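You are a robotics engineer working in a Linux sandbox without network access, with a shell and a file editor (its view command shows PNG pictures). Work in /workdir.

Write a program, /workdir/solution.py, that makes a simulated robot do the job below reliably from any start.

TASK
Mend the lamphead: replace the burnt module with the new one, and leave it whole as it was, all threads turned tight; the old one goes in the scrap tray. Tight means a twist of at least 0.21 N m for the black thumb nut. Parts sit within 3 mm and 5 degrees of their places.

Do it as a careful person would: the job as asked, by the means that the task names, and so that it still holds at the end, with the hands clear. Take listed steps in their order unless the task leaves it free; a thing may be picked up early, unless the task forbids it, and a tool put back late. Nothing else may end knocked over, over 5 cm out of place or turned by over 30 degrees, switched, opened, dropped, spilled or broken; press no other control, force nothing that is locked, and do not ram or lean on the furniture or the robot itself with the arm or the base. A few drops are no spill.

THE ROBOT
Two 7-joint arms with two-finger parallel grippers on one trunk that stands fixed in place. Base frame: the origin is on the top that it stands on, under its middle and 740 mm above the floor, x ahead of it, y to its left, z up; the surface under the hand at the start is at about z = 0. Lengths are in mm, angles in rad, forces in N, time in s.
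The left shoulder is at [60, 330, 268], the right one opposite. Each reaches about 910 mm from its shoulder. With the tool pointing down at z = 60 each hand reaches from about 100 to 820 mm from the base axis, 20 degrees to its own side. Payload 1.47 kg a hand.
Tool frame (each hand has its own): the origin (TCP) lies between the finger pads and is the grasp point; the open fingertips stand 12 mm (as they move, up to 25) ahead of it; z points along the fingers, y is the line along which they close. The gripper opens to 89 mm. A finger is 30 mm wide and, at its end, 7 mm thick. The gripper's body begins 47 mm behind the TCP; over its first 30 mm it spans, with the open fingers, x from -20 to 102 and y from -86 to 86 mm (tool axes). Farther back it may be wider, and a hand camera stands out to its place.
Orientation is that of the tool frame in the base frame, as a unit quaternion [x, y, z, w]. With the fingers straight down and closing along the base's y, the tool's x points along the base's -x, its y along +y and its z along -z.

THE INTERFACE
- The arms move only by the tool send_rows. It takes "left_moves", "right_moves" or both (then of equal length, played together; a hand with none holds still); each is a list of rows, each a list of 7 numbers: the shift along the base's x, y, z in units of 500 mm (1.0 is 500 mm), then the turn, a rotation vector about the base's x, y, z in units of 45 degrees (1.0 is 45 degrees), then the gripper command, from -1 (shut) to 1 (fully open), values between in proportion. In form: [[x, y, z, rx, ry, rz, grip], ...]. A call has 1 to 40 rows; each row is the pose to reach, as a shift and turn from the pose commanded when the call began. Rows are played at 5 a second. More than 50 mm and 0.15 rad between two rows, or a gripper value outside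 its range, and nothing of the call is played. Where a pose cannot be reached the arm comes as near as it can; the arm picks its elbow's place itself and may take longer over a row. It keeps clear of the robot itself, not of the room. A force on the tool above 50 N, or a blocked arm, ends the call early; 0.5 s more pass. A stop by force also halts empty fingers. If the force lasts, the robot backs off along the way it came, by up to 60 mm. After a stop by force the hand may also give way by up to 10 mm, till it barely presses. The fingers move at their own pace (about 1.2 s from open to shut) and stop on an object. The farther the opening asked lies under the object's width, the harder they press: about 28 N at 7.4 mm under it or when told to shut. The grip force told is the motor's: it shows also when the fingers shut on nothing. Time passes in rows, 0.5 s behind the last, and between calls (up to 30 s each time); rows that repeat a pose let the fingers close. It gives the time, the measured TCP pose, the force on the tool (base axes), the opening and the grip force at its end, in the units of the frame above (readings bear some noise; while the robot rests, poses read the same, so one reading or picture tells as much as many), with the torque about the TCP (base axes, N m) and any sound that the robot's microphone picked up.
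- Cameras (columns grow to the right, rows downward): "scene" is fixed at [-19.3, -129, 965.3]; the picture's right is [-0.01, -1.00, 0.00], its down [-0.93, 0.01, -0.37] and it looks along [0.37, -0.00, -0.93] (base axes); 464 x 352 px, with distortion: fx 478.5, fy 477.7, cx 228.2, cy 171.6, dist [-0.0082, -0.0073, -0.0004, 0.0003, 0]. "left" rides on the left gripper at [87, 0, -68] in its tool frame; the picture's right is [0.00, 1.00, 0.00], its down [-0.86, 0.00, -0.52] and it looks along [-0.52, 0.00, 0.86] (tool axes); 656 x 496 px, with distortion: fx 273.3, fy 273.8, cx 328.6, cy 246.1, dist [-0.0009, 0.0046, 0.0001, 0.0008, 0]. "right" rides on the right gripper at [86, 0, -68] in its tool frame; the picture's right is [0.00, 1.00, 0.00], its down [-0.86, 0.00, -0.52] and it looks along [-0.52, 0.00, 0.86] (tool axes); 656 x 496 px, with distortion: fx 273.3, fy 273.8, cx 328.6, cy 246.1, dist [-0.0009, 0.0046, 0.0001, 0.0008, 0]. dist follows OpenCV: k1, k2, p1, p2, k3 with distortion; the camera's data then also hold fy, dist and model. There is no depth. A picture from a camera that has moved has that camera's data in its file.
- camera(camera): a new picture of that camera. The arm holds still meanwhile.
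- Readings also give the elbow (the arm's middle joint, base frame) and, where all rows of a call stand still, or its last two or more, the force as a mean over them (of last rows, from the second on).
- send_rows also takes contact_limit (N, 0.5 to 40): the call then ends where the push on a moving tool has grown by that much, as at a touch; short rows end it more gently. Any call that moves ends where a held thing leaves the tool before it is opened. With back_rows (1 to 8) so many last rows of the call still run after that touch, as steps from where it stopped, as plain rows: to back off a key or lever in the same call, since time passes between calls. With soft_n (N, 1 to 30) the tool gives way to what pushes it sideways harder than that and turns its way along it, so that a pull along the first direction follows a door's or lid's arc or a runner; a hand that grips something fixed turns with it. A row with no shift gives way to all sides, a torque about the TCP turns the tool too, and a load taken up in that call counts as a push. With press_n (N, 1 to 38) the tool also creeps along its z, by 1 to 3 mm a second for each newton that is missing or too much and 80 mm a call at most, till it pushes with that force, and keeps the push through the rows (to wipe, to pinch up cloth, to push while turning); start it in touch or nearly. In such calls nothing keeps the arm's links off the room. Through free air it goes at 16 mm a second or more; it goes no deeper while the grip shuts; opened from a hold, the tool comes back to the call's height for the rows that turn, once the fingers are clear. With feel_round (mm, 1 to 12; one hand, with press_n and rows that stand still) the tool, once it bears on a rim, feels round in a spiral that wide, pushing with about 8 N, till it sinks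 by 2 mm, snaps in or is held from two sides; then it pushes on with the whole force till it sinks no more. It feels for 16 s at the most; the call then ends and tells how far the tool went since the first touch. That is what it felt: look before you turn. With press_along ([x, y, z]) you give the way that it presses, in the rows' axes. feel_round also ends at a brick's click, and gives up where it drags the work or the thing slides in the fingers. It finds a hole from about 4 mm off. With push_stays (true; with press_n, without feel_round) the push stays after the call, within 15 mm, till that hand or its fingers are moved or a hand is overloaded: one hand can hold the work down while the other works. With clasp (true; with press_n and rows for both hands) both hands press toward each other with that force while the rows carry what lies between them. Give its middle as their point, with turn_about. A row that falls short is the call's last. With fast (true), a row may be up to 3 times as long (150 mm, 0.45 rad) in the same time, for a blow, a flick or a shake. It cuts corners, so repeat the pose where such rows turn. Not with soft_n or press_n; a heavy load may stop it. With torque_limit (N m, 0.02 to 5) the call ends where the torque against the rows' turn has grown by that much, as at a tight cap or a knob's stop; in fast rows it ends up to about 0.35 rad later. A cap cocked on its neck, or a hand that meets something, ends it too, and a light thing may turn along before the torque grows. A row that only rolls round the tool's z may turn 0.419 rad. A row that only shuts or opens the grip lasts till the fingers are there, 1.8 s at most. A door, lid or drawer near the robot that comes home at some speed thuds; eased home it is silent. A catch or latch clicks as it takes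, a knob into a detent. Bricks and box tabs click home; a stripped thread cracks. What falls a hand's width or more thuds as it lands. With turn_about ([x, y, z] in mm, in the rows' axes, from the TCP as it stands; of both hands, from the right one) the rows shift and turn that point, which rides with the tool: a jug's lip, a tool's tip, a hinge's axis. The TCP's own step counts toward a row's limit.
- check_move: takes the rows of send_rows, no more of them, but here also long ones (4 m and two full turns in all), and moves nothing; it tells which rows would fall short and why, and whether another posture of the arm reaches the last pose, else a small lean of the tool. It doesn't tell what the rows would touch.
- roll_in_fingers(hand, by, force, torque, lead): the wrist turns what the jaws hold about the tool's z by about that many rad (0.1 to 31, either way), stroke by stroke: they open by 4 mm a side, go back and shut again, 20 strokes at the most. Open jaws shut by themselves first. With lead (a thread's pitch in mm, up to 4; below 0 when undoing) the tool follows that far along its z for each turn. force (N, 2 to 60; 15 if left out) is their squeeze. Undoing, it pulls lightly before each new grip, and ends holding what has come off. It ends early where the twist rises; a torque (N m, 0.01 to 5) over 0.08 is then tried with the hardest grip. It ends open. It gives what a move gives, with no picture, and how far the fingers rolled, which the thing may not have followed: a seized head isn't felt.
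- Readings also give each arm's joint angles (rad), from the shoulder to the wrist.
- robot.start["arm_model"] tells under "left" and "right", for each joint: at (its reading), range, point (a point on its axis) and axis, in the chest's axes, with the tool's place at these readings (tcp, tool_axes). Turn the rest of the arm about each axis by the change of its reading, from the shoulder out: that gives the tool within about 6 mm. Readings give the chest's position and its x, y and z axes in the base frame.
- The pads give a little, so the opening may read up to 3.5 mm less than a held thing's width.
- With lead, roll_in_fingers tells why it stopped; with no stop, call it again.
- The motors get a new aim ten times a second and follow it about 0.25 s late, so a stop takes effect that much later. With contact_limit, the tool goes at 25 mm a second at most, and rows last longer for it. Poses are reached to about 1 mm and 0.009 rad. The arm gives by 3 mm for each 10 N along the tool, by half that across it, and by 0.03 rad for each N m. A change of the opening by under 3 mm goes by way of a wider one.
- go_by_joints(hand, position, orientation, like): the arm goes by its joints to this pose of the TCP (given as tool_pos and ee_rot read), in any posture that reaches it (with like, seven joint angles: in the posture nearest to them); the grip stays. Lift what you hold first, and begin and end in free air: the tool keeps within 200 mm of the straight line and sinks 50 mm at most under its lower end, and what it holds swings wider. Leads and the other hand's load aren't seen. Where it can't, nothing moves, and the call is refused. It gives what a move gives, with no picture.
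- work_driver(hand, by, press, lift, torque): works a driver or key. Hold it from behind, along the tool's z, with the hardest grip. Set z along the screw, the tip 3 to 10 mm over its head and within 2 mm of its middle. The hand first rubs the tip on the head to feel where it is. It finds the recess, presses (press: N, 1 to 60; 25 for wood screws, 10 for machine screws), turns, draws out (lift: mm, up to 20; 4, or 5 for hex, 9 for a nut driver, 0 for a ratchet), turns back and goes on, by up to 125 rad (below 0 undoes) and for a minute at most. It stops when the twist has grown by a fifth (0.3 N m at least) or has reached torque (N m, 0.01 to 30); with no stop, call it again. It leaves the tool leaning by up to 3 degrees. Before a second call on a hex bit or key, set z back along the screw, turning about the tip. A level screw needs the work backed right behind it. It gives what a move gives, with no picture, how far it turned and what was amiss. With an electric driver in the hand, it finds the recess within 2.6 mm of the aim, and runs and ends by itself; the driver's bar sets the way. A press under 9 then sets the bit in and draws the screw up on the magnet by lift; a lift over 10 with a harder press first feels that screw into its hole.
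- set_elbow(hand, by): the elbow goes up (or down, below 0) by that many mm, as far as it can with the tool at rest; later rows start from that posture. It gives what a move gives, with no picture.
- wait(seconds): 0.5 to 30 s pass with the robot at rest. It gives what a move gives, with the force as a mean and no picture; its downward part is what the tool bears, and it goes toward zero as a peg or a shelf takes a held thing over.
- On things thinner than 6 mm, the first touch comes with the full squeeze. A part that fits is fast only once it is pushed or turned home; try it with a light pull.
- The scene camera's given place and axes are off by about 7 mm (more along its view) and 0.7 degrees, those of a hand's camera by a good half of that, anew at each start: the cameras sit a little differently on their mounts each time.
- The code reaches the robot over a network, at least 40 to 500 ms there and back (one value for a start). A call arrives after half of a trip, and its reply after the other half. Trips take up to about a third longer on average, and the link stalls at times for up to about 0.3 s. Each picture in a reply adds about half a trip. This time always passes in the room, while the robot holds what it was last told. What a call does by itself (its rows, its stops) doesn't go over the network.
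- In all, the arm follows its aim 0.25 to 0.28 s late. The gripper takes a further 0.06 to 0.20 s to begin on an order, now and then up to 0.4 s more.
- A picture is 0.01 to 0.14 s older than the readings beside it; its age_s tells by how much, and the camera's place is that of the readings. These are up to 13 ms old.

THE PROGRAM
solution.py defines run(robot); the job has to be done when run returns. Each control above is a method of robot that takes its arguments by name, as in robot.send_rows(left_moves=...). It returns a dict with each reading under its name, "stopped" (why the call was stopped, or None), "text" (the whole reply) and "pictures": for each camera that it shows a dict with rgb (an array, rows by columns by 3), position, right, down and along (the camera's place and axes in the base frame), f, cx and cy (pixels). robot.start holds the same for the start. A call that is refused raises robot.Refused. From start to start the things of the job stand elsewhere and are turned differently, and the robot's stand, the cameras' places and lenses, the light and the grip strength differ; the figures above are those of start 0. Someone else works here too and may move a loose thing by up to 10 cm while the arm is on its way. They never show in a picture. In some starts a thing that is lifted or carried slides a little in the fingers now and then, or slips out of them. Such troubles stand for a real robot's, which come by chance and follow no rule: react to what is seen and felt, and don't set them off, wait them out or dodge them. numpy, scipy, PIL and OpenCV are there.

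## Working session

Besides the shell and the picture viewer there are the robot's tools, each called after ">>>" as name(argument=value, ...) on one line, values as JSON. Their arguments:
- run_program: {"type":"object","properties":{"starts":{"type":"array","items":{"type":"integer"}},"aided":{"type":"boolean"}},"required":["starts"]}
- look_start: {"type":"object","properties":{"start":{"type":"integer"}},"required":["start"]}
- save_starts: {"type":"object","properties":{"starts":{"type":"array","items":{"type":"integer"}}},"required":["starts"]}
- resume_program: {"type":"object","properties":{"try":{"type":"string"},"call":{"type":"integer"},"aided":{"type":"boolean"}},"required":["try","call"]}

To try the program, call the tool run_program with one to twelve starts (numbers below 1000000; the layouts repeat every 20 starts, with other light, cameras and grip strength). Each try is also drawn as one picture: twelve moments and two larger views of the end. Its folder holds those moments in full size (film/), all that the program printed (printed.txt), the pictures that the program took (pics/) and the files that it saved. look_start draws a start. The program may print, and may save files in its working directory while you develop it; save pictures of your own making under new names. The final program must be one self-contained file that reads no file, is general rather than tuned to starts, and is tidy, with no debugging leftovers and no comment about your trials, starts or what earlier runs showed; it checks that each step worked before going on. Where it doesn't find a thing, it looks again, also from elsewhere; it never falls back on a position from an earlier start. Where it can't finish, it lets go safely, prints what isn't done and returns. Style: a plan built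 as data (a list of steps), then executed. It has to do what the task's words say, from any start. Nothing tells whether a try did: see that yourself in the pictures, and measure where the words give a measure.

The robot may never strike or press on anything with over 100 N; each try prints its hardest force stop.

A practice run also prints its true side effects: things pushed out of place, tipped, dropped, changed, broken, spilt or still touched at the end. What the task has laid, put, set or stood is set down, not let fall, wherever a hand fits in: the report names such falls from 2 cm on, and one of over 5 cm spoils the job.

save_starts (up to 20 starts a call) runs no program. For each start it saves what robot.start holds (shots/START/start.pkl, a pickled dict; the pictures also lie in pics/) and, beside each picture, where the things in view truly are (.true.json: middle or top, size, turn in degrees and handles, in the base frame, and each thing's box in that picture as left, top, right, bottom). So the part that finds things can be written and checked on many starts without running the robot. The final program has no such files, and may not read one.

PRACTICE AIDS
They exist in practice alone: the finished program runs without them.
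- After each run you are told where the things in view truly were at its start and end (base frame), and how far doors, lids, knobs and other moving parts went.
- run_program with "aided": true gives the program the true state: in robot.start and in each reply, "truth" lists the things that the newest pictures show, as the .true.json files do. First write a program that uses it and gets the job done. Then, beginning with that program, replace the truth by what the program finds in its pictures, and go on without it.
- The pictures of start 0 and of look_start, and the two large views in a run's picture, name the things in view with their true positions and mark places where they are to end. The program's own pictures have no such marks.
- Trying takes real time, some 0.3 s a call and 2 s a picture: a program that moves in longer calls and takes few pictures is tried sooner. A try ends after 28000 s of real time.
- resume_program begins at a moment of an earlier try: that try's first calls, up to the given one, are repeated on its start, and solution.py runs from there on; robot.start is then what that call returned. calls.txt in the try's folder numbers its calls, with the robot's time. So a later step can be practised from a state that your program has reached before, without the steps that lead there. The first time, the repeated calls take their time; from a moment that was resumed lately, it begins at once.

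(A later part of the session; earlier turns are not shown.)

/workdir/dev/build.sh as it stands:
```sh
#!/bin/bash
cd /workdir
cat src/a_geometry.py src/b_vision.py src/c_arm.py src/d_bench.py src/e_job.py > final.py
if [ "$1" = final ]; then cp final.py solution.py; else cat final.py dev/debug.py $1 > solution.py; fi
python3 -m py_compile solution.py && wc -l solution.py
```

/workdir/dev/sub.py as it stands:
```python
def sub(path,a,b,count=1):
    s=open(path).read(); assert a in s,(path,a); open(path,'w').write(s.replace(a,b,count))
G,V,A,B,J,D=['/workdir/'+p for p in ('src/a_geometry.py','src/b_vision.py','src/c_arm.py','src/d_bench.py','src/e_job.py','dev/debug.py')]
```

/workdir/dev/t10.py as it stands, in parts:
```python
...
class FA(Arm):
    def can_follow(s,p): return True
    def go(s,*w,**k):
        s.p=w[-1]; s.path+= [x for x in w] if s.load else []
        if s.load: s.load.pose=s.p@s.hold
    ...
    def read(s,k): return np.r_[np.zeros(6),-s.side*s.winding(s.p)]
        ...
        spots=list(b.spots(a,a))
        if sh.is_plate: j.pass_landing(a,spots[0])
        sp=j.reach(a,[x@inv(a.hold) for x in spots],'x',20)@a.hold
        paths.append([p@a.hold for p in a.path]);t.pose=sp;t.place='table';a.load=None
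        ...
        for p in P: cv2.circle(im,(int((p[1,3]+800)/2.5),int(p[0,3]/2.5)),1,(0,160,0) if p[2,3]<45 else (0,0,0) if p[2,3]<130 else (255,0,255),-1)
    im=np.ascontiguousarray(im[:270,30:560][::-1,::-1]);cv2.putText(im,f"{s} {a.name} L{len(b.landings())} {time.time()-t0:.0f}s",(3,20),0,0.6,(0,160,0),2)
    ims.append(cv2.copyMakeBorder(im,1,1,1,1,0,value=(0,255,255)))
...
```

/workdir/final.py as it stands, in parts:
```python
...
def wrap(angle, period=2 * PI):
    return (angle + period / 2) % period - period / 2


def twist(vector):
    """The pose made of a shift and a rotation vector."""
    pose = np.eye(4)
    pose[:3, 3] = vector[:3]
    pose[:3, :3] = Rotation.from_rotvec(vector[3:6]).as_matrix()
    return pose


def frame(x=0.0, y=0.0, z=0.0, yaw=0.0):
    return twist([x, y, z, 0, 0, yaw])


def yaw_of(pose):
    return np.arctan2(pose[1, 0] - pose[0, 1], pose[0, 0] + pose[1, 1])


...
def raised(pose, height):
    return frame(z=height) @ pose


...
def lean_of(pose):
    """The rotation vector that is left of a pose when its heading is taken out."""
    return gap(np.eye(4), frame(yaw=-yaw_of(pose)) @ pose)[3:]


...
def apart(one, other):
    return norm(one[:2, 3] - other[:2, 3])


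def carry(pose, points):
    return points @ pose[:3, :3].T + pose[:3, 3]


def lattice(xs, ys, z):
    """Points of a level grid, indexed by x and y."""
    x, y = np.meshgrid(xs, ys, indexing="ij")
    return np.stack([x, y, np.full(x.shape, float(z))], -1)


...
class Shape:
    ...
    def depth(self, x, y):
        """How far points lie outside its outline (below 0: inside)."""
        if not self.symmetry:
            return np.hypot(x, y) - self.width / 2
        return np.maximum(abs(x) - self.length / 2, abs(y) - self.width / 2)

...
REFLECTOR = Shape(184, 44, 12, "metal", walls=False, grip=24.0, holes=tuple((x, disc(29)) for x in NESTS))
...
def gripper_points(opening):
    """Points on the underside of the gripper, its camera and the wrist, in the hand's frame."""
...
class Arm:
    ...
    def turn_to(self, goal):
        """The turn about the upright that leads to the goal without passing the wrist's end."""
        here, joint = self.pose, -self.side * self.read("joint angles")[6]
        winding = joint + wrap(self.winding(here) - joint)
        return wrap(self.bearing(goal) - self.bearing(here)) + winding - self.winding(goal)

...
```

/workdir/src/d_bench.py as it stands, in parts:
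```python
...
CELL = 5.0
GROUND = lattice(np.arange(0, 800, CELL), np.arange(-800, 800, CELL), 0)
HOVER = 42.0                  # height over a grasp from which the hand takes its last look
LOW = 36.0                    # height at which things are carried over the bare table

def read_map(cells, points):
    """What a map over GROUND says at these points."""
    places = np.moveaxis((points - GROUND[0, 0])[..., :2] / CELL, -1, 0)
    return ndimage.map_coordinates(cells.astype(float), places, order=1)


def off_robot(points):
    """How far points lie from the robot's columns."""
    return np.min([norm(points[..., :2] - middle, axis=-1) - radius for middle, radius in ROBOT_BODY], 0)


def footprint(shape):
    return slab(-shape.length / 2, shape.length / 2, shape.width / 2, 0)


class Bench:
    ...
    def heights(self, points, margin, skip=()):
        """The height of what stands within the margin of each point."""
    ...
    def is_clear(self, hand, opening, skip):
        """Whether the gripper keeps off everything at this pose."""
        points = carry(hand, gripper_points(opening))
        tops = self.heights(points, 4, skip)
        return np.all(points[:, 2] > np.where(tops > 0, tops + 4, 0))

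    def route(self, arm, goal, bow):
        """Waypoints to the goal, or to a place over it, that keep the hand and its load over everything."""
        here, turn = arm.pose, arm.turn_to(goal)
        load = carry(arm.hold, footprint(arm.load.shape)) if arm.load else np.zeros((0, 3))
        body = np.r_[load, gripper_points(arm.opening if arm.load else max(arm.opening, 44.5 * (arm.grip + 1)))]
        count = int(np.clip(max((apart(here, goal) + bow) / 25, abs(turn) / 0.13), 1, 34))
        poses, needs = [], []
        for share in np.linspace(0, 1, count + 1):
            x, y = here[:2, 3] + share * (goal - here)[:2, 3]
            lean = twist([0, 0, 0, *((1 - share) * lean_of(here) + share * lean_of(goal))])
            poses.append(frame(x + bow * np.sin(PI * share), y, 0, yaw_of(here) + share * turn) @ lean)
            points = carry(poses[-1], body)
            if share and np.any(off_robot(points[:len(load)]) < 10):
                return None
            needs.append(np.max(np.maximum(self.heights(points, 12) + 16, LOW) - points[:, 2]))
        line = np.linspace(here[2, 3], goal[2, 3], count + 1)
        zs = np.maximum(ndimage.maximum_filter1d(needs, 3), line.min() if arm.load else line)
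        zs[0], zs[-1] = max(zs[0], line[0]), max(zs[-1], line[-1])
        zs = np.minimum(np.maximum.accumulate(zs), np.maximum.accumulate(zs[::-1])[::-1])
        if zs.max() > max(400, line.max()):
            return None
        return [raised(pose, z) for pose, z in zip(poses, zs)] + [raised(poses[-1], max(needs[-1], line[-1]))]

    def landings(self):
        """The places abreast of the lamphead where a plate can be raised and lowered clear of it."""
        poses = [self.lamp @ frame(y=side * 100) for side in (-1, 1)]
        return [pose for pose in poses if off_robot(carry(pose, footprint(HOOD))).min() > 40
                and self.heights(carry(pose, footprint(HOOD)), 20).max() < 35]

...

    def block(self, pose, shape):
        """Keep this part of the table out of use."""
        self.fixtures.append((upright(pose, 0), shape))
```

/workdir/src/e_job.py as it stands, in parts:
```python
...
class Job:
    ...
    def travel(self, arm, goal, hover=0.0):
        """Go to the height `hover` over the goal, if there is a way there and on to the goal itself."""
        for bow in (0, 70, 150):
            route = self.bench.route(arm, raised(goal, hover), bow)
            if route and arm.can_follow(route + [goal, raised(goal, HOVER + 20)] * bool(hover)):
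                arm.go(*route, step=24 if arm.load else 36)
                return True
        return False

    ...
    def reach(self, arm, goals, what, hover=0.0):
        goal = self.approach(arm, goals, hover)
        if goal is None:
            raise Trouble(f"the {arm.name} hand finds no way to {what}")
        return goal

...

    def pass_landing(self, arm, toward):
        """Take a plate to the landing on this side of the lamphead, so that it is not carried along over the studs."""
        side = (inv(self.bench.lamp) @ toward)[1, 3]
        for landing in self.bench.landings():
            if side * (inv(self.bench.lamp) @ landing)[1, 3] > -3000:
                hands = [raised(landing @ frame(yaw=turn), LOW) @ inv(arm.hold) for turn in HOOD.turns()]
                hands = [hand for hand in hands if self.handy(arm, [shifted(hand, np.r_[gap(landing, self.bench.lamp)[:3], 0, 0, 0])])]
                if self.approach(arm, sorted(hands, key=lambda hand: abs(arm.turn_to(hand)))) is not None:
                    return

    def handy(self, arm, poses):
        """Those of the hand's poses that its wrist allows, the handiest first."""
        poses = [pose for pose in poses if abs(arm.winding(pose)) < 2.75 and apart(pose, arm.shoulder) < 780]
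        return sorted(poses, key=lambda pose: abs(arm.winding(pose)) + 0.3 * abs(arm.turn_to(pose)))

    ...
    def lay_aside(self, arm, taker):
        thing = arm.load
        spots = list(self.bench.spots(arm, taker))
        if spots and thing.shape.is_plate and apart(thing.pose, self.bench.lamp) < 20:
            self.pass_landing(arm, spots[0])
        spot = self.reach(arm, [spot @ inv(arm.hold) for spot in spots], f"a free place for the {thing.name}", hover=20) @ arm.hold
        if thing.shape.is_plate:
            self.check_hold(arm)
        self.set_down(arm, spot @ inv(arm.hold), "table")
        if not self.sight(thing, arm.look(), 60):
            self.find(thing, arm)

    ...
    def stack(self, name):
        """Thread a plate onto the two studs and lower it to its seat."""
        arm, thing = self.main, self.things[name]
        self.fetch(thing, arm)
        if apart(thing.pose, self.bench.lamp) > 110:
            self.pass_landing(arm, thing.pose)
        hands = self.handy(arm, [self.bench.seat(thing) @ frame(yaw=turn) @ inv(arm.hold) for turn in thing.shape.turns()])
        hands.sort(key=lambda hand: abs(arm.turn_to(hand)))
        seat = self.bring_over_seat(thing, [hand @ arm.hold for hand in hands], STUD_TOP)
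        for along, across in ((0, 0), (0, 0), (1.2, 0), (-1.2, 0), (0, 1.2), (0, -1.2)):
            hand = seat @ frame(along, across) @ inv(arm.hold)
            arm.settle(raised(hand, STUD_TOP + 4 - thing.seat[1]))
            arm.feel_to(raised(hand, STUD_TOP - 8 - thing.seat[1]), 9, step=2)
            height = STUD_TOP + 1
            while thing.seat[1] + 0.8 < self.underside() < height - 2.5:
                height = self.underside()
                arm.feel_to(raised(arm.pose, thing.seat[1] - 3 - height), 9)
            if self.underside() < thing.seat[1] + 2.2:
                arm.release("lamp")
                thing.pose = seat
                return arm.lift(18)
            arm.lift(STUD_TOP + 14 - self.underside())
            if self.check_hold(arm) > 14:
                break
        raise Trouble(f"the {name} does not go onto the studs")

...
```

View /workdir/dev/m.png

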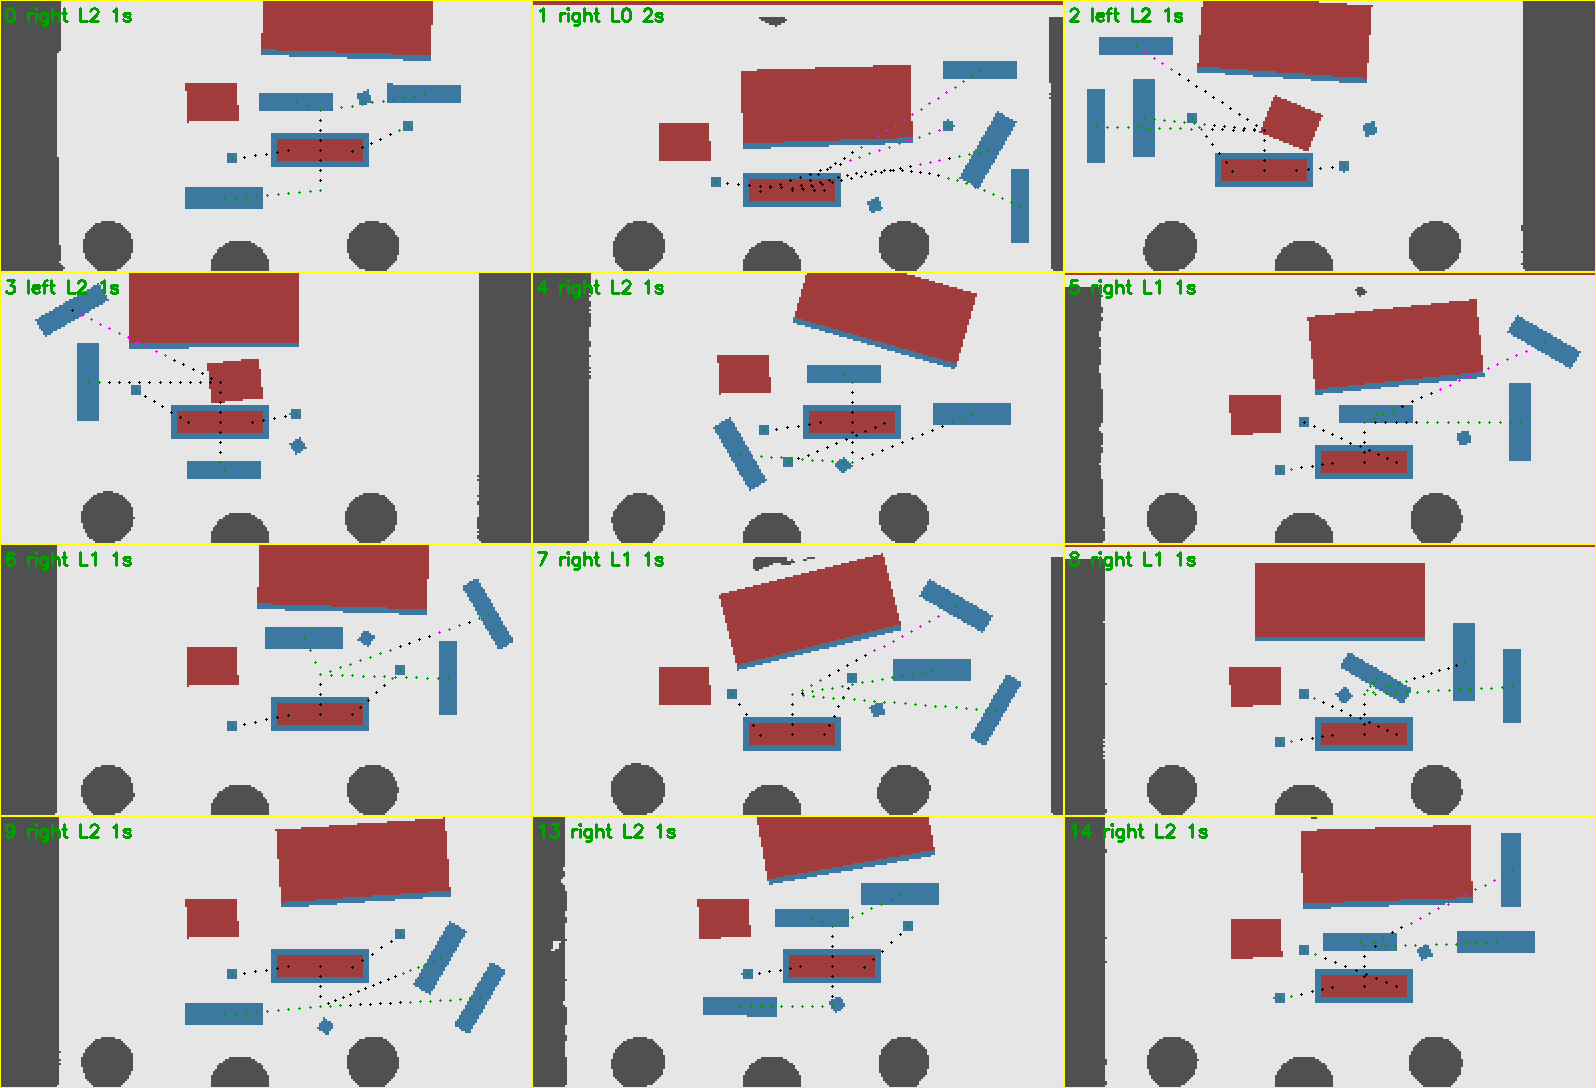

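```bash
cd /workdir; cat >> dev/sub.py <<'E'
def cut(path,a,b,new):
    s=open(path).read(); i=s.index(a); j=s.index(b,i) if b else len(s); open(path,'w').write(s[:i]+new+s[j:])
E
cat > /tmp/e4.py <<'E'
exec(open('/workdir/dev/sub.py').read())
cut(B,"    def route(self","    def block(",'''    def routes(self, arm, goal):
        """Ways to the goal, or to a place over it, that pass over everything: (effort, waypoints), the least first.

        The effort is the length of the way, counted many times over where it has to be high.
        """
        here, turn = arm.pose, arm.turn_to(goal)
        terrain = np.maximum(self.heights(GROUND, 14) + 16, LOW)
        load = carry(arm.hold, footprint(arm.load.shape)) if arm.load else np.zeros((0, 3))
        body = np.r_[load, gripper_points(arm.opening if arm.load else max(arm.opening, 44.5 * (arm.grip + 1)))]

        def route(bow, lead):
            count = int(np.clip(max((apart(here, goal) + 2 * norm(bow)) / 22, abs(turn) / 0.11), 1, 34))
            shares = np.linspace(0, 1, count + 1)
            bulge = np.sin(PI * shares)
            places = here[:2, 3] + np.outer(shares, (goal - here)[:2, 3]) + np.outer(bulge, bow)
            yaws = yaw_of(here) + turn * (shares + lead * bulge)
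            leans = np.outer(1 - shares, lean_of(here)) + np.outer(shares, lean_of(goal))
            poses = [frame(*place, 0, yaw) @ twist([0, 0, 0, *lean]) for place, yaw, lean in zip(places, yaws, leans)]
            points = np.array([carry(pose, body) for pose in poses])
            needs = (np.maximum(read_map(terrain, points), LOW) - points[..., 2]).max(1)
            line = np.linspace(here[2, 3], goal[2, 3], count + 1)
            zs = np.maximum(ndimage.maximum_filter1d(needs, 3), line.min() if arm.load else line)
            zs[0], zs[-1] = max(zs[0], line[0]), max(zs[-1], line[-1])
            zs = np.minimum(np.maximum.accumulate(zs), np.maximum.accumulate(zs[::-1])[::-1])
            if zs.max() > max(400, line.max()) or np.any(off_robot(points[1:, :len(load)]) < 10):
                return np.inf, []
            effort = (norm(np.diff(places, axis=0), axis=1) + 30 * abs(np.diff(yaws))) @ (zs * needs)[1:] / 60 ** 2
            return effort, [raised(pose, z) for pose, z in zip(poses, zs)] + [raised(poses[-1], max(needs[-1], line[-1]))]

        bows = [(0, 0), (70, 0), (150, 0)] + [(-70, 0), (0, 90), (0, -90)] * bool(arm.load)
        found = [min((route(bow, lead) for lead in (0, 0.3, -0.3)), key=lambda way: way[0]) for bow in bows]
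        return sorted((way for way in found if way[1]), key=lambda way: way[0])

    def spots(self, arm, taker):
        """Poses for the arm's load on bare table where the taker can get at it again, the best first."""
        thing, shape = arm.load, arm.load.shape
        free = self.bare & (self.heights(GROUND, 4) == 0)
        room = ndimage.distance_transform_edt(np.pad(free, 1))[1:-1, 1:-1] * CELL
        room = np.minimum(room, off_robot(GROUND) - 30)
        places = GROUND[::4, ::4].reshape(-1, 3)
        cost = np.zeros(len(places))
        for user in {arm, taker}:
            cost += 4 * np.maximum(abs(norm(places - user.shoulder[:3, 3], axis=1) - 400) - 120, 0)
            cost += 4 * np.maximum(300 - norm(places - user.shoulder[:3, 3] * (1, -1, 1), axis=1), 0)
        if shape is not REFLECTOR:
            cost += 4 * np.maximum(-GANGWAY.depth(*carry(inv(self.lamp), places).T[:2]), 0)
        bearings = np.arctan2(*(places - arm.shoulder[:3, 3]).T[1::-1])
        distance = norm(places[:, :2] - thing.pose[:2, 3], axis=1)
        choices = []
        for yaw in np.arange(12) * PI / 6:
            spine = carry(frame(yaw=yaw), lattice(np.linspace(-0.5, 0.5, 7) * (shape.length - shape.width), [0], 0))
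            around = read_map(room, places + spine).min(0) - shape.width / 2
            winding = abs(wrap(bearings - yaw + yaw_of(arm.hold) + PI))
            total = cost - 3 * np.minimum(around, 55) + 15 * winding
            guess = total + distance + 30 * abs(wrap(yaw - yaw_of(thing.pose)))
            choices += [(guess[i], total[i], i, yaw) for i in np.flatnonzero((around > 32) & (winding < 2.2))]
        offered = []
        for _, total, i, yaw in sorted(choices):
            pose = frame(*places[i], yaw)
            if all(apart(pose, other) > 45 for _, other in offered):
                if self.is_clear(pose @ frame(z=shape.grip, yaw=-yaw_of(arm.hold)), shape.width + 30, [thing]):
                    ways = self.routes(arm, raised(pose @ inv(arm.hold), 20))
                    offered.append((total + (ways[0][0] if ways else np.inf), pose))
            if len(offered) == 14:
                break
        return [pose for _, pose in sorted(offered, key=lambda offer: offer[0])]

''')
sub(B,"LOW = 36.0 ","GANGWAY = Shape(300, 340, 0)  # the strip abreast of the lamphead across which the plates are carried\nLOW = 36.0 ")
cut(J,"    def pass_landing(","    def handy(","")
cut(J,"        for bow in (0, 70, 150):\n            route = self.bench.route(arm, raised(goal, hover)","                arm.go(*route, step=24",'''        for _, route in self.bench.routes(arm, raised(goal, hover))[:4]:
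            if arm.can_follow(route + [goal, raised(goal, HOVER + 20)] * bool(hover)):
''')
cut(J,"        spots = list(self.bench.spots","        if thing.shape.is_plate:\n            self.check_hold",'''        hands = [spot @ inv(arm.hold) for spot in self.bench.spots(arm, taker)]
        spot = self.reach(arm, hands, f"a free place for the {thing.name}", hover=20) @ arm.hold
''')
sub(J,'''        if apart(thing.pose, self.bench.lamp) > 110:
            self.pass_landing(arm, thing.pose)
''','')
sub('/workdir/dev/t10.py',"        if sh.is_plate: j.pass_landing(a,spots[0])\n","")
sub('/workdir/dev/t10.py'," L{len(b.landings())}","")
E
python3 /tmp/e4.py; dev/build.sh; python3 dev/t10.py
```

```text
1365 solution.py
```

View /workdir/dev/m.png

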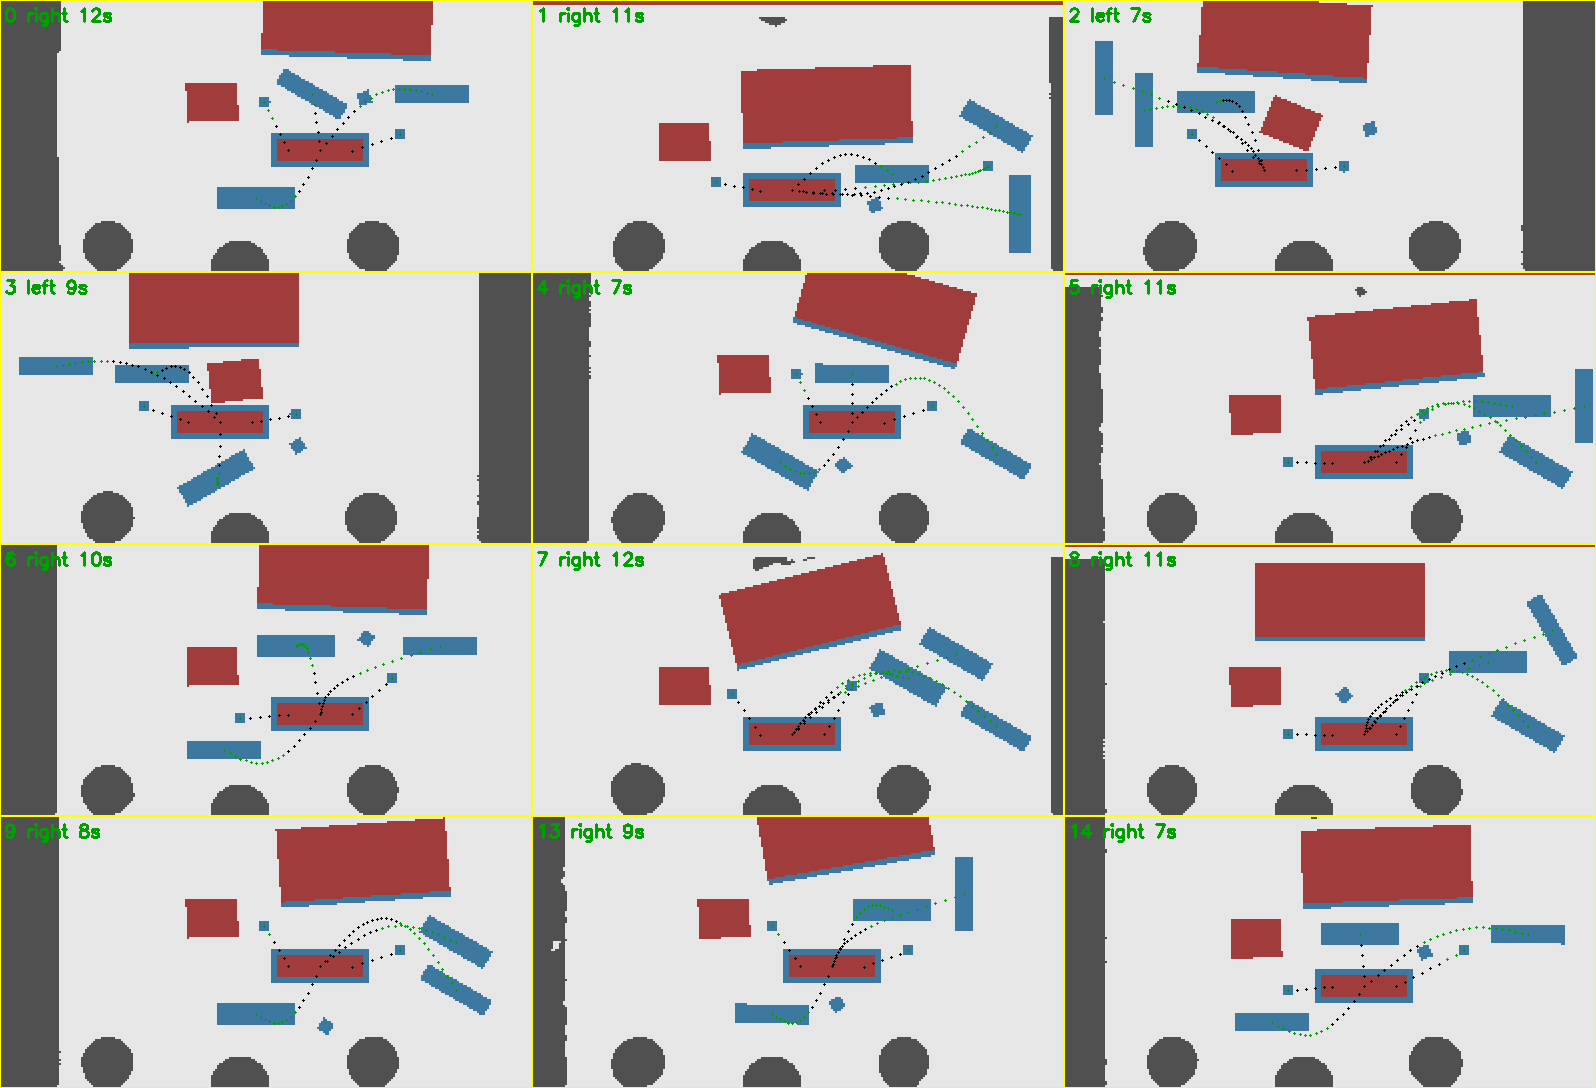

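>>> run_program(starts=[0,1,2,4,5,6,7,8,16,19], aided=true)

```text
start 0: the program ran to its end; ended at 1267 s after 374 calls; force stops 0; side effects: none; picture: runs/017_start0/film.png
truly, at the start (base frame, mm): module middle [300.0, -156.0, 51.0], turned -90.0 degrees; module middle [300.0, -200.0, 51.0], turned -90.0 degrees; module middle [430.0, -311.0, 6.0], turned -161.0 degrees; reflector block middle [300.0, -200.0, 64.0], turned -90.0 degrees; lens plate middle [300.0, -200.0, 77.0], turned -90.0 degrees; lamp hood middle [300.0, -200.0, 84.0], turned -90.0 degrees; black thumb nut middle [300.0, -120.0, 99.0], turned -90.0 degrees; black thumb nut middle [300.0, -280.0, 99.0], turned -90.0 degrees; burnt module middle [300.0, -244.0, 51.0], turned -90.0 degrees; scrap top [420.0, 70.0, 4.0], turned -90.0 degrees; scrap tray middle [420.0, 70.0, 15.0], turned -90.0 degrees; lamphead leaflet middle [616.0, -259.0, 133.0], turned -93.0 degrees
truly, at the end (base frame, mm): module middle [300.0, -156.0, 51.0], turned -90.0 degrees; module middle [300.0, -200.0, 51.0], turned -90.0 degrees; module middle [300.0, -244.0, 51.0], turned -90.0 degrees; reflector block middle [301.0, -200.0, 64.0], turned -90.0 degrees; lens plate middle [300.0, -200.0, 77.0], turned -90.0 degrees; lamp hood middle [300.0, -200.0, 84.0], turned -90.0 degrees; black thumb nut middle [300.0, -120.0, 99.0], turned 49.0 degrees; black thumb nut middle [300.0, -280.0, 99.0], turned 53.0 degrees; burnt module middle [418.0, 67.0, 10.0], turned -134.0 degrees; scrap top [420.0, 70.0, 4.0], turned -90.0 degrees; strap clamp middle [379.0, 745.0, 5.0], turned 0.0 degrees; brass thumb nut middle [280.0, 790.0, 9.0], turned -90.0 degrees; strap clamp middle [379.0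, 800.0, 5.0], turned 0.0 degrees
[677] set the new module in: the new module has slid in the fingers
Done: the lamphead is mended, both nuts are tight and the burnt module is in the scrap tray.

start 1: the program ran to its end; ended at 1452 s after 497 calls; force stops 0; side effects: none; picture: runs/017_start1/film.png
truly, at the start (base frame, mm): module middle [200.0, -6.0, 51.0], turned -90.0 degrees; module middle [200.0, -50.0, 51.0], turned -90.0 degrees; module middle [162.0, -257.0, 6.0], turned 21.0 degrees; reflector block middle [200.0, -50.0, 64.0], turned -90.0 degrees; lens plate middle [200.0, -50.0, 77.0], turned -90.0 degrees; lamp hood middle [200.0, -50.0, 84.0], turned -90.0 degrees; black thumb nut middle [200.0, 30.0, 99.0], turned -90.0 degrees; black thumb nut middle [200.0, -130.0, 99.0], turned -90.0 degrees; burnt module middle [200.0, -94.0, 51.0], turned -90.0 degrees; scrap top [320.0, 220.0, 4.0], turned -90.0 degrees; lamphead leaflet middle [404.0, -137.0, 133.0], turned -86.0 degrees; scrap tray middle [320.0, 220.0, 15.0], turned -90.0 degrees
truly, at the end (base frame, mm): module middle [200.0, -6.0, 51.0], turned -90.0 degrees; module middle [200.0, -50.0, 51.0], turned -90.0 degrees; module middle [200.0, -94.0, 51.0], turned 90.0 degrees; reflector block middle [201.0, -50.0, 64.0], turned -90.0 degrees; lens plate middle [200.0, -50.0, 77.0], turned 90.0 degrees; lamp hood middle [200.0, -49.0, 84.0], turned 90.0 degrees; black thumb nut middle [200.0, 30.0, 99.0], turned -136.0 degrees; black thumb nut middle [200.0, -130.0, 99.0], turned 155.0 degrees; burnt module middle [326.0, 242.0, 10.0], turned -109.0 degrees; scrap top [320.0, 220.0, 4.0], turned -90.0 degrees
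[717] put the burnt module in the scrap tray: the burnt module met something on the way down
[909] put the lens plate back: the right hand fell short of its goal
[959] put the hood back: the right hand was stopped: stopped in row 14 (right hand): the arm was blocked (arm near the robot's body); the commanded pose is
Done: the lamphead is mended, both nuts are tight and the burnt module is in the scrap tray.

start 2: the program ran to its end; ended at 876 s after 274 calls; force stops 0; side effects: none; picture: runs/017_start2/film.png
truly, at the start (base frame, mm): module middle [250.0, 144.0, 51.0], turned -90.0 degrees; module middle [250.0, 100.0, 51.0], turned -90.0 degrees; module middle [352.0, -165.0, 6.0], turned 109.0 degrees; reflector block middle [250.0, 100.0, 64.0], turned -90.0 degrees; lens plate middle [250.0, 100.0, 77.0], turned -90.0 degrees; lamp hood middle [250.0, 100.0, 84.0], turned -90.0 degrees; black thumb nut middle [250.0, 180.0, 99.0], turned -90.0 degrees; black thumb nut middle [250.0, 20.0, 99.0], turned -90.0 degrees; burnt module middle [250.0, 56.0, 51.0], turned -90.0 degrees; scrap top [366.0, 32.0, 4.0], turned -112.0 degrees; lamphead leaflet middle [570.0, 45.0, 133.0], turned -94.0 degrees; scrap tray middle [366.0, 32.0, 15.0], turned -112.0 degrees
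truly, at the end (base frame, mm): module middle [250.0, 144.0, 51.0], turned -90.0 degrees; module middle [250.0, 100.0, 51.0], turned -90.0 degrees; module middle [352.0, -165.0, 6.0], turned 109.0 degrees; reflector block middle [460.0, 520.0, 6.0], turned 0.0 degrees; lens plate middle [400.0, 420.0, 7.0], turned 0.0 degrees; lamp hood middle [419.0, 240.0, 6.0], turned -90.0 degrees; black thumb nut middle [340.0, 279.0, 9.0], turned 105.0 degrees; black thumb nut middle [260.0, -101.0, 9.0], turned 86.0 degrees; burnt module middle [368.0, 33.0, 10.0], turned -62.0 degrees; scrap top [366.0, 32.0, 4.0], turned -112.0 degrees
[697] put the burnt module in the scrap tray: the burnt module is not to be seen in the tray
[755] put the burnt module in the scrap tray: neither hand can get at the burnt module
Not done: put the burnt module in the scrap tray; set the new module in; put the reflector back; put the lens plate back; put the hood back; screw the first nut on; screw the second nut on; check that the first nut is tight; check that the second nut is tight; look the lamphead over; move the hands clear

start 4: the program ran to its end; ended at 959 s after 268 calls; force stops 0; side effects: none; picture: runs/017_start4/film.png
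truly, at the start (base frame, mm): module middle [300.0, -156.0, 51.0], turned -90.0 degrees; module middle [300.0, -200.0, 51.0], turned -90.0 degrees; module middle [191.0, -178.0, 6.0], turned 131.0 degrees; reflector block middle [300.0, -200.0, 64.0], turned -90.0 degrees; lens plate middle [300.0, -200.0, 77.0], turned -90.0 degrees; lamp hood middle [300.0, -200.0, 84.0], turned -90.0 degrees; black thumb nut middle [300.0, -120.0, 99.0], turned -90.0 degrees; black thumb nut middle [300.0, -280.0, 99.0], turned -90.0 degrees; burnt module middle [300.0, -244.0, 51.0], turned -90.0 degrees; scrap top [420.0, 70.0, 4.0], turned -90.0 degrees; scrap tray middle [420.0, 70.0, 15.0], turned -90.0 degrees; lamphead leaflet middle [580.0, -278.0, 133.0], turned -105.0 degrees
truly, at the end (base frame, mm): module middle [300.0, -156.0, 51.0], turned -90.0 degrees; module middle [300.0, -200.0, 51.0], turned -90.0 degrees; module middle [163.0, -205.0, 16.0], turned 167.0 degrees; reflector block middle [219.0, -560.0, 6.0], turned -120.0 degrees; lens plate middle [440.0, -140.0, 7.0], turned -120.0 degrees; lamp hood middle [180.0, -41.0, 6.0], turned -120.0 degrees; black thumb nut middle [300.0, 1.0, 9.0], turned -75.0 degrees; black thumb nut middle [341.0, -400.0, 9.0], turned 75.0 degrees; burnt module middle [422.0, 66.0, 10.0], turned -133.0 degrees; scrap top [420.0, 71.0, 4.0], turned -90.0 degrees; strap clamp middle [379.0, 745.0, 5.0], turned 0.0 degrees; brass thumb nut middle [280.0, 790.0, 9.0], turned -90.0 degrees; strap clamp middle [379.0, 800.0, 5.0], turned 0.0 degrees
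[760] set the new module in: the new module slipped out of the fingers
[823] set the new module in: neither hand can get at the new module
Not done: set the new module in; put the reflector back; put the lens plate back; put the hood back; screw the first nut on; screw the second nut on; check that the first nut is tight; check that the second nut is tight; look the lamphead over; move the hands clear

start 5: the program ran to its end; ended at 1354 s after 394 calls; force stops 0; side effects: none; picture: runs/017_start5/film.png
truly, at the start (base frame, mm): module middle [200.0, -106.0, 51.0], turned -90.0 degrees; module middle [200.0, -150.0, 51.0], turned -90.0 degrees; module middle [260.0, -400.0, 6.0], turned 8.0 degrees; reflector block middle [200.0, -150.0, 64.0], turned -90.0 degrees; lens plate middle [200.0, -150.0, 77.0], turned -90.0 degrees; lamp hood middle [200.0, -150.0, 84.0], turned -90.0 degrees; black thumb nut middle [200.0, -70.0, 99.0], turned -90.0 degrees; black thumb nut middle [200.0, -230.0, 99.0], turned -90.0 degrees; burnt module middle [200.0, -194.0, 51.0], turned -90.0 degrees; scrap top [320.0, 120.0, 4.0], turned -90.0 degrees; lamphead leaflet middle [485.0, -228.0, 133.0], turned -85.0 degrees; scrap tray middle [320.0, 120.0, 15.0], turned -90.0 degrees
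truly, at the end (base frame, mm): module middle [200.0, -106.0, 51.0], turned -90.0 degrees; module middle [200.0, -150.0, 51.0], turned -90.0 degrees; module middle [200.0, -194.0, 51.0], turned 90.0 degrees; reflector block middle [201.0, -150.0, 64.0], turned -90.0 degrees; lens plate middle [201.0, -149.0, 77.0], turned -90.0 degrees; lamp hood middle [201.0, -149.0, 84.0], turned -90.0 degrees; black thumb nut middle [200.0, -70.0, 99.0], turned 63.0 degrees; black thumb nut middle [200.0, -230.0, 99.0], turned -136.0 degrees; burnt module middle [320.0, 123.0, 10.0], turned -132.0 degrees; scrap top [320.0, 121.0, 4.0], turned -90.0 degrees; strap clamp middle [279.0, 795.0, 5.0], turned 0.0 degrees
Done: the lamphead is mended, both nuts are tight and the burnt module is in the scrap tray.

start 6: the program ran to its end; ended at 2103 s after 467 calls; force stops 0; side effects: none; picture: runs/017_start6/film.png
truly, at the start (base frame, mm): module middle [250.0, -156.0, 51.0], turned -90.0 degrees; module middle [250.0, -200.0, 51.0], turned -90.0 degrees; module middle [439.0, -316.0, 6.0], turned 57.0 degrees; reflector block middle [250.0, -200.0, 64.0], turned -90.0 degrees; lens plate middle [250.0, -200.0, 77.0], turned -90.0 degrees; lamp hood middle [250.0, -200.0, 84.0], turned -90.0 degrees; black thumb nut middle [250.0, -120.0, 99.0], turned -90.0 degrees; black thumb nut middle [250.0, -280.0, 99.0], turned -90.0 degrees; burnt module middle [250.0, -244.0, 51.0], turned -90.0 degrees; scrap top [370.0, 70.0, 4.0], turned -90.0 degrees; scrap tray middle [370.0, 70.0, 15.0], turned -90.0 degrees; lamphead leaflet middle [593.0, -252.0, 133.0], turned -90.0 degrees
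truly, at the end (base frame, mm): module middle [250.0, -156.0, 51.0], turned -90.0 degrees; module middle [250.0, -200.0, 51.0], turned -90.0 degrees; module middle [250.0, -244.0, 51.0], turned 90.0 degrees; reflector block middle [250.0, -200.0, 64.0], turned -90.0 degrees; lens plate middle [250.0, -199.0, 77.0], turned 90.0 degrees; lamp hood middle [251.0, -199.0, 84.0], turned 90.0 degrees; black thumb nut middle [250.0, -120.0, 99.0], turned 60.0 degrees; black thumb nut middle [250.0, -280.0, 99.0], turned 147.0 degrees; burnt module middle [374.0, 67.0, 10.0], turned -137.0 degrees; scrap top [370.0, 70.0, 4.0], turned -90.0 degrees; strap clamp middle [329.0, 745.0, 5.0], turned 0.0 degrees; strap clamp middle [329.0, 800.0, 5.0], turned 0.0 degrees; brass thumb nut middle [230.0, 790.0, 9.0], turned -90.0 degrees
[1213] screw the second nut on: the second nut has stopped short of the hood
[2078] look the lamphead over: the hood does not sit in its place
Done: the lamphead is mended, both nuts are tight and the burnt module is in the scrap tray.

start 7: the program ran to its end; ended at 1443 s after 435 calls; force stops 0; side effects: none; picture: runs/017_start7/film.png
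truly, at the start (base frame, mm): module middle [200.0, -6.0, 51.0], turned -90.0 degrees; module middle [200.0, -50.0, 51.0], turned -90.0 degrees; module middle [260.0, -264.0, 6.0], turned -67.0 degrees; reflector block middle [200.0, -50.0, 64.0], turned -90.0 degrees; lens plate middle [200.0, -50.0, 77.0], turned -90.0 degrees; lamp hood middle [200.0, -50.0, 84.0], turned -90.0 degrees; black thumb nut middle [200.0, 30.0, 99.0], turned -90.0 degrees; black thumb nut middle [200.0, -130.0, 99.0], turned -90.0 degrees; burnt module middle [200.0, -94.0, 51.0], turned -90.0 degrees; scrap top [320.0, 220.0, 4.0], turned -90.0 degrees; lamphead leaflet middle [499.0, -95.0, 133.0], turned -77.0 degrees; scrap tray middle [320.0, 220.0, 15.0], turned -90.0 degrees
truly, at the end (base frame, mm): module middle [200.0, -6.0, 51.0], turned -90.0 degrees; module middle [200.0, -50.0, 51.0], turned -90.0 degrees; reflector block middle [200.0, -49.0, 64.0], turned -90.0 degrees; lens plate middle [200.0, -50.0, 77.0], turned -90.0 degrees; lamp hood middle [200.0, -50.0, 84.0], turned -90.0 degrees; black thumb nut middle [200.0, 30.0, 99.0], turned -126.0 degrees; black thumb nut middle [200.0, -130.0, 99.0], turned 99.0 degrees; burnt module middle [318.0, 218.0, 10.0], turned -134.0 degrees; scrap top [320.0, 220.0, 4.0], turned -90.0 degrees
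[685] tell which module is burnt: the right hand fell short of its goal
[754] set the new module in: the new module has slid in the fingers
[971] screw the first nut on: the first nut has slid in the fingers
Done: the lamphead is mended, both nuts are tight and the burnt module is in the scrap tray.

start 8: the program ran to its end; ended at 1299 s after 361 calls; force stops 0; side effects: none; picture: runs/017_start8/film.png
truly, at the start (base frame, mm): module middle [200.0, -106.0, 51.0], turned -90.0 degrees; module middle [200.0, -150.0, 51.0], turned -90.0 degrees; module middle [296.0, -101.0, 6.0], turned 37.0 degrees; reflector block middle [200.0, -150.0, 64.0], turned -90.0 degrees; lens plate middle [200.0, -150.0, 77.0], turned -90.0 degrees; lamp hood middle [200.0, -150.0, 84.0], turned -90.0 degrees; black thumb nut middle [200.0, -70.0, 99.0], turned -90.0 degrees; black thumb nut middle [200.0, -230.0, 99.0], turned -90.0 degrees; burnt module middle [200.0, -194.0, 51.0], turned -90.0 degrees; scrap top [320.0, 120.0, 4.0], turned -90.0 degrees; lamphead leaflet middle [527.0, -86.0, 133.0], turned -89.0 degrees; scrap tray middle [320.0, 120.0, 15.0], turned -90.0 degrees
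truly, at the end (base frame, mm): module middle [200.0, -106.0, 51.0], turned -90.0 degrees; module middle [200.0, -150.0, 51.0], turned -90.0 degrees; module middle [200.0, -194.0, 51.0], turned 90.0 degrees; reflector block middle [201.0, -150.0, 64.0], turned -90.0 degrees; lens plate middle [201.0, -150.0, 77.0], turned -90.0 degrees; lamp hood middle [199.0, -150.0, 84.0], turned -90.0 degrees; black thumb nut middle [200.0, -70.0, 99.0], turned 63.0 degrees; black thumb nut middle [200.0, -230.0, 99.0], turned -101.0 degrees; burnt module middle [319.0, 123.0, 10.0], turned -132.0 degrees; scrap top [320.0, 120.0, 4.0], turned -90.0 degrees; strap clamp middle [279.0, 795.0, 5.0], turned 0.0 degrees
Done: the lamphead is mended, both nuts are tight and the burnt module is in the scrap tray.

start 16: the program ran to its end; ended at 1468 s after 431 calls; force stops 0; side effects: none; picture: runs/017_start16/film.png
truly, at the start (base frame, mm): module middle [250.0, 44.0, 51.0], turned -90.0 degrees; module middle [250.0, 0.0, 51.0], turned -90.0 degrees; module middle [297.0, -300.0, 6.0], turned -17.0 degrees; reflector block middle [250.0, 0.0, 64.0], turned -90.0 degrees; lens plate middle [250.0, 0.0, 77.0], turned -90.0 degrees; lamp hood middle [250.0, 0.0, 84.0], turned -90.0 degrees; black thumb nut middle [250.0, 80.0, 99.0], turned -90.0 degrees; black thumb nut middle [250.0, -80.0, 99.0], turned -90.0 degrees; burnt module middle [250.0, -44.0, 51.0], turned -90.0 degrees; scrap top [370.0, 270.0, 4.0], turned -90.0 degrees; lamphead leaflet middle [581.0, -20.0, 133.0], turned -87.0 degrees; scrap tray middle [370.0, 270.0, 15.0], turned -90.0 degrees
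truly, at the end (base frame, mm): module middle [250.0, 44.0, 51.0], turned -90.0 degrees; module middle [250.0, 0.0, 51.0], turned -90.0 degrees; module middle [250.0, -44.0, 51.0], turned 90.0 degrees; reflector block middle [250.0, 1.0, 64.0], turned -90.0 degrees; lens plate middle [250.0, 1.0, 77.0], turned -90.0 degrees; lamp hood middle [249.0, 1.0, 84.0], turned -90.0 degrees; black thumb nut middle [250.0, 80.0, 99.0], turned -132.0 degrees; black thumb nut middle [250.0, -80.0, 99.0], turned 89.0 degrees; burnt module middle [372.0, 271.0, 10.0], turned -133.0 degrees; scrap top [370.0, 270.0, 4.0], turned -90.0 degrees
[851] put the hood back: the hood slipped out of the fingers
Done: the lamphead is mended, both nuts are tight and the burnt module is in the scrap tray.

start 19: the program ran to its end; ended at 1256 s after 331 calls; force stops 0; side effects: none; picture: runs/017_start19/film.png
truly, at the start (base frame, mm): module middle [300.0, -206.0, 51.0], turned -90.0 degrees; module middle [300.0, -250.0, 51.0], turned -90.0 degrees; module middle [422.0, -394.0, 6.0], turned -142.0 degrees; reflector block middle [300.0, -250.0, 64.0], turned -90.0 degrees; lens plate middle [300.0, -250.0, 77.0], turned -90.0 degrees; lamp hood middle [300.0, -250.0, 84.0], turned -90.0 degrees; black thumb nut middle [300.0, -170.0, 99.0], turned -90.0 degrees; black thumb nut middle [300.0, -330.0, 99.0], turned -90.0 degrees; burnt module middle [300.0, -294.0, 51.0], turned -90.0 degrees; scrap top [420.0, 20.0, 4.0], turned -90.0 degrees; scrap tray middle [420.0, 20.0, 15.0], turned -90.0 degrees; lamphead leaflet middle [629.0, -327.0, 133.0], turned -84.0 degrees
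truly, at the end (base frame, mm): module middle [300.0, -206.0, 51.0], turned -90.0 degrees; module middle [300.0, -250.0, 51.0], turned -90.0 degrees; module middle [300.0, -294.0, 51.0], turned -90.0 degrees; reflector block middle [300.0, -249.0, 64.0], turned -90.0 degrees; lens plate middle [301.0, -250.0, 77.0], turned -90.0 degrees; lamp hood middle [301.0, -250.0, 84.0], turned -90.0 degrees; black thumb nut middle [300.0, -170.0, 99.0], turned 13.0 degrees; black thumb nut middle [300.0, -330.0, 99.0], turned 74.0 degrees; burnt module middle [419.0, 16.0, 10.0], turned -135.0 degrees; scrap top [420.0, 20.0, 4.0], turned -90.0 degrees; strap clamp middle [379.0, 695.0, 5.0], turned 0.0 degrees; brass thumb nut middle [280.0, 740.0, 9.0], turned -90.0 degrees; strap clamp middle [379.0, 750.0, 5.0], turned 0.0 degrees; brass thumb nut middle [280.0, 805.0, 9.0], turned -90.0 degrees
Done: the lamphead is mended, both nuts are tight and the burnt module is in the scrap tray.
```

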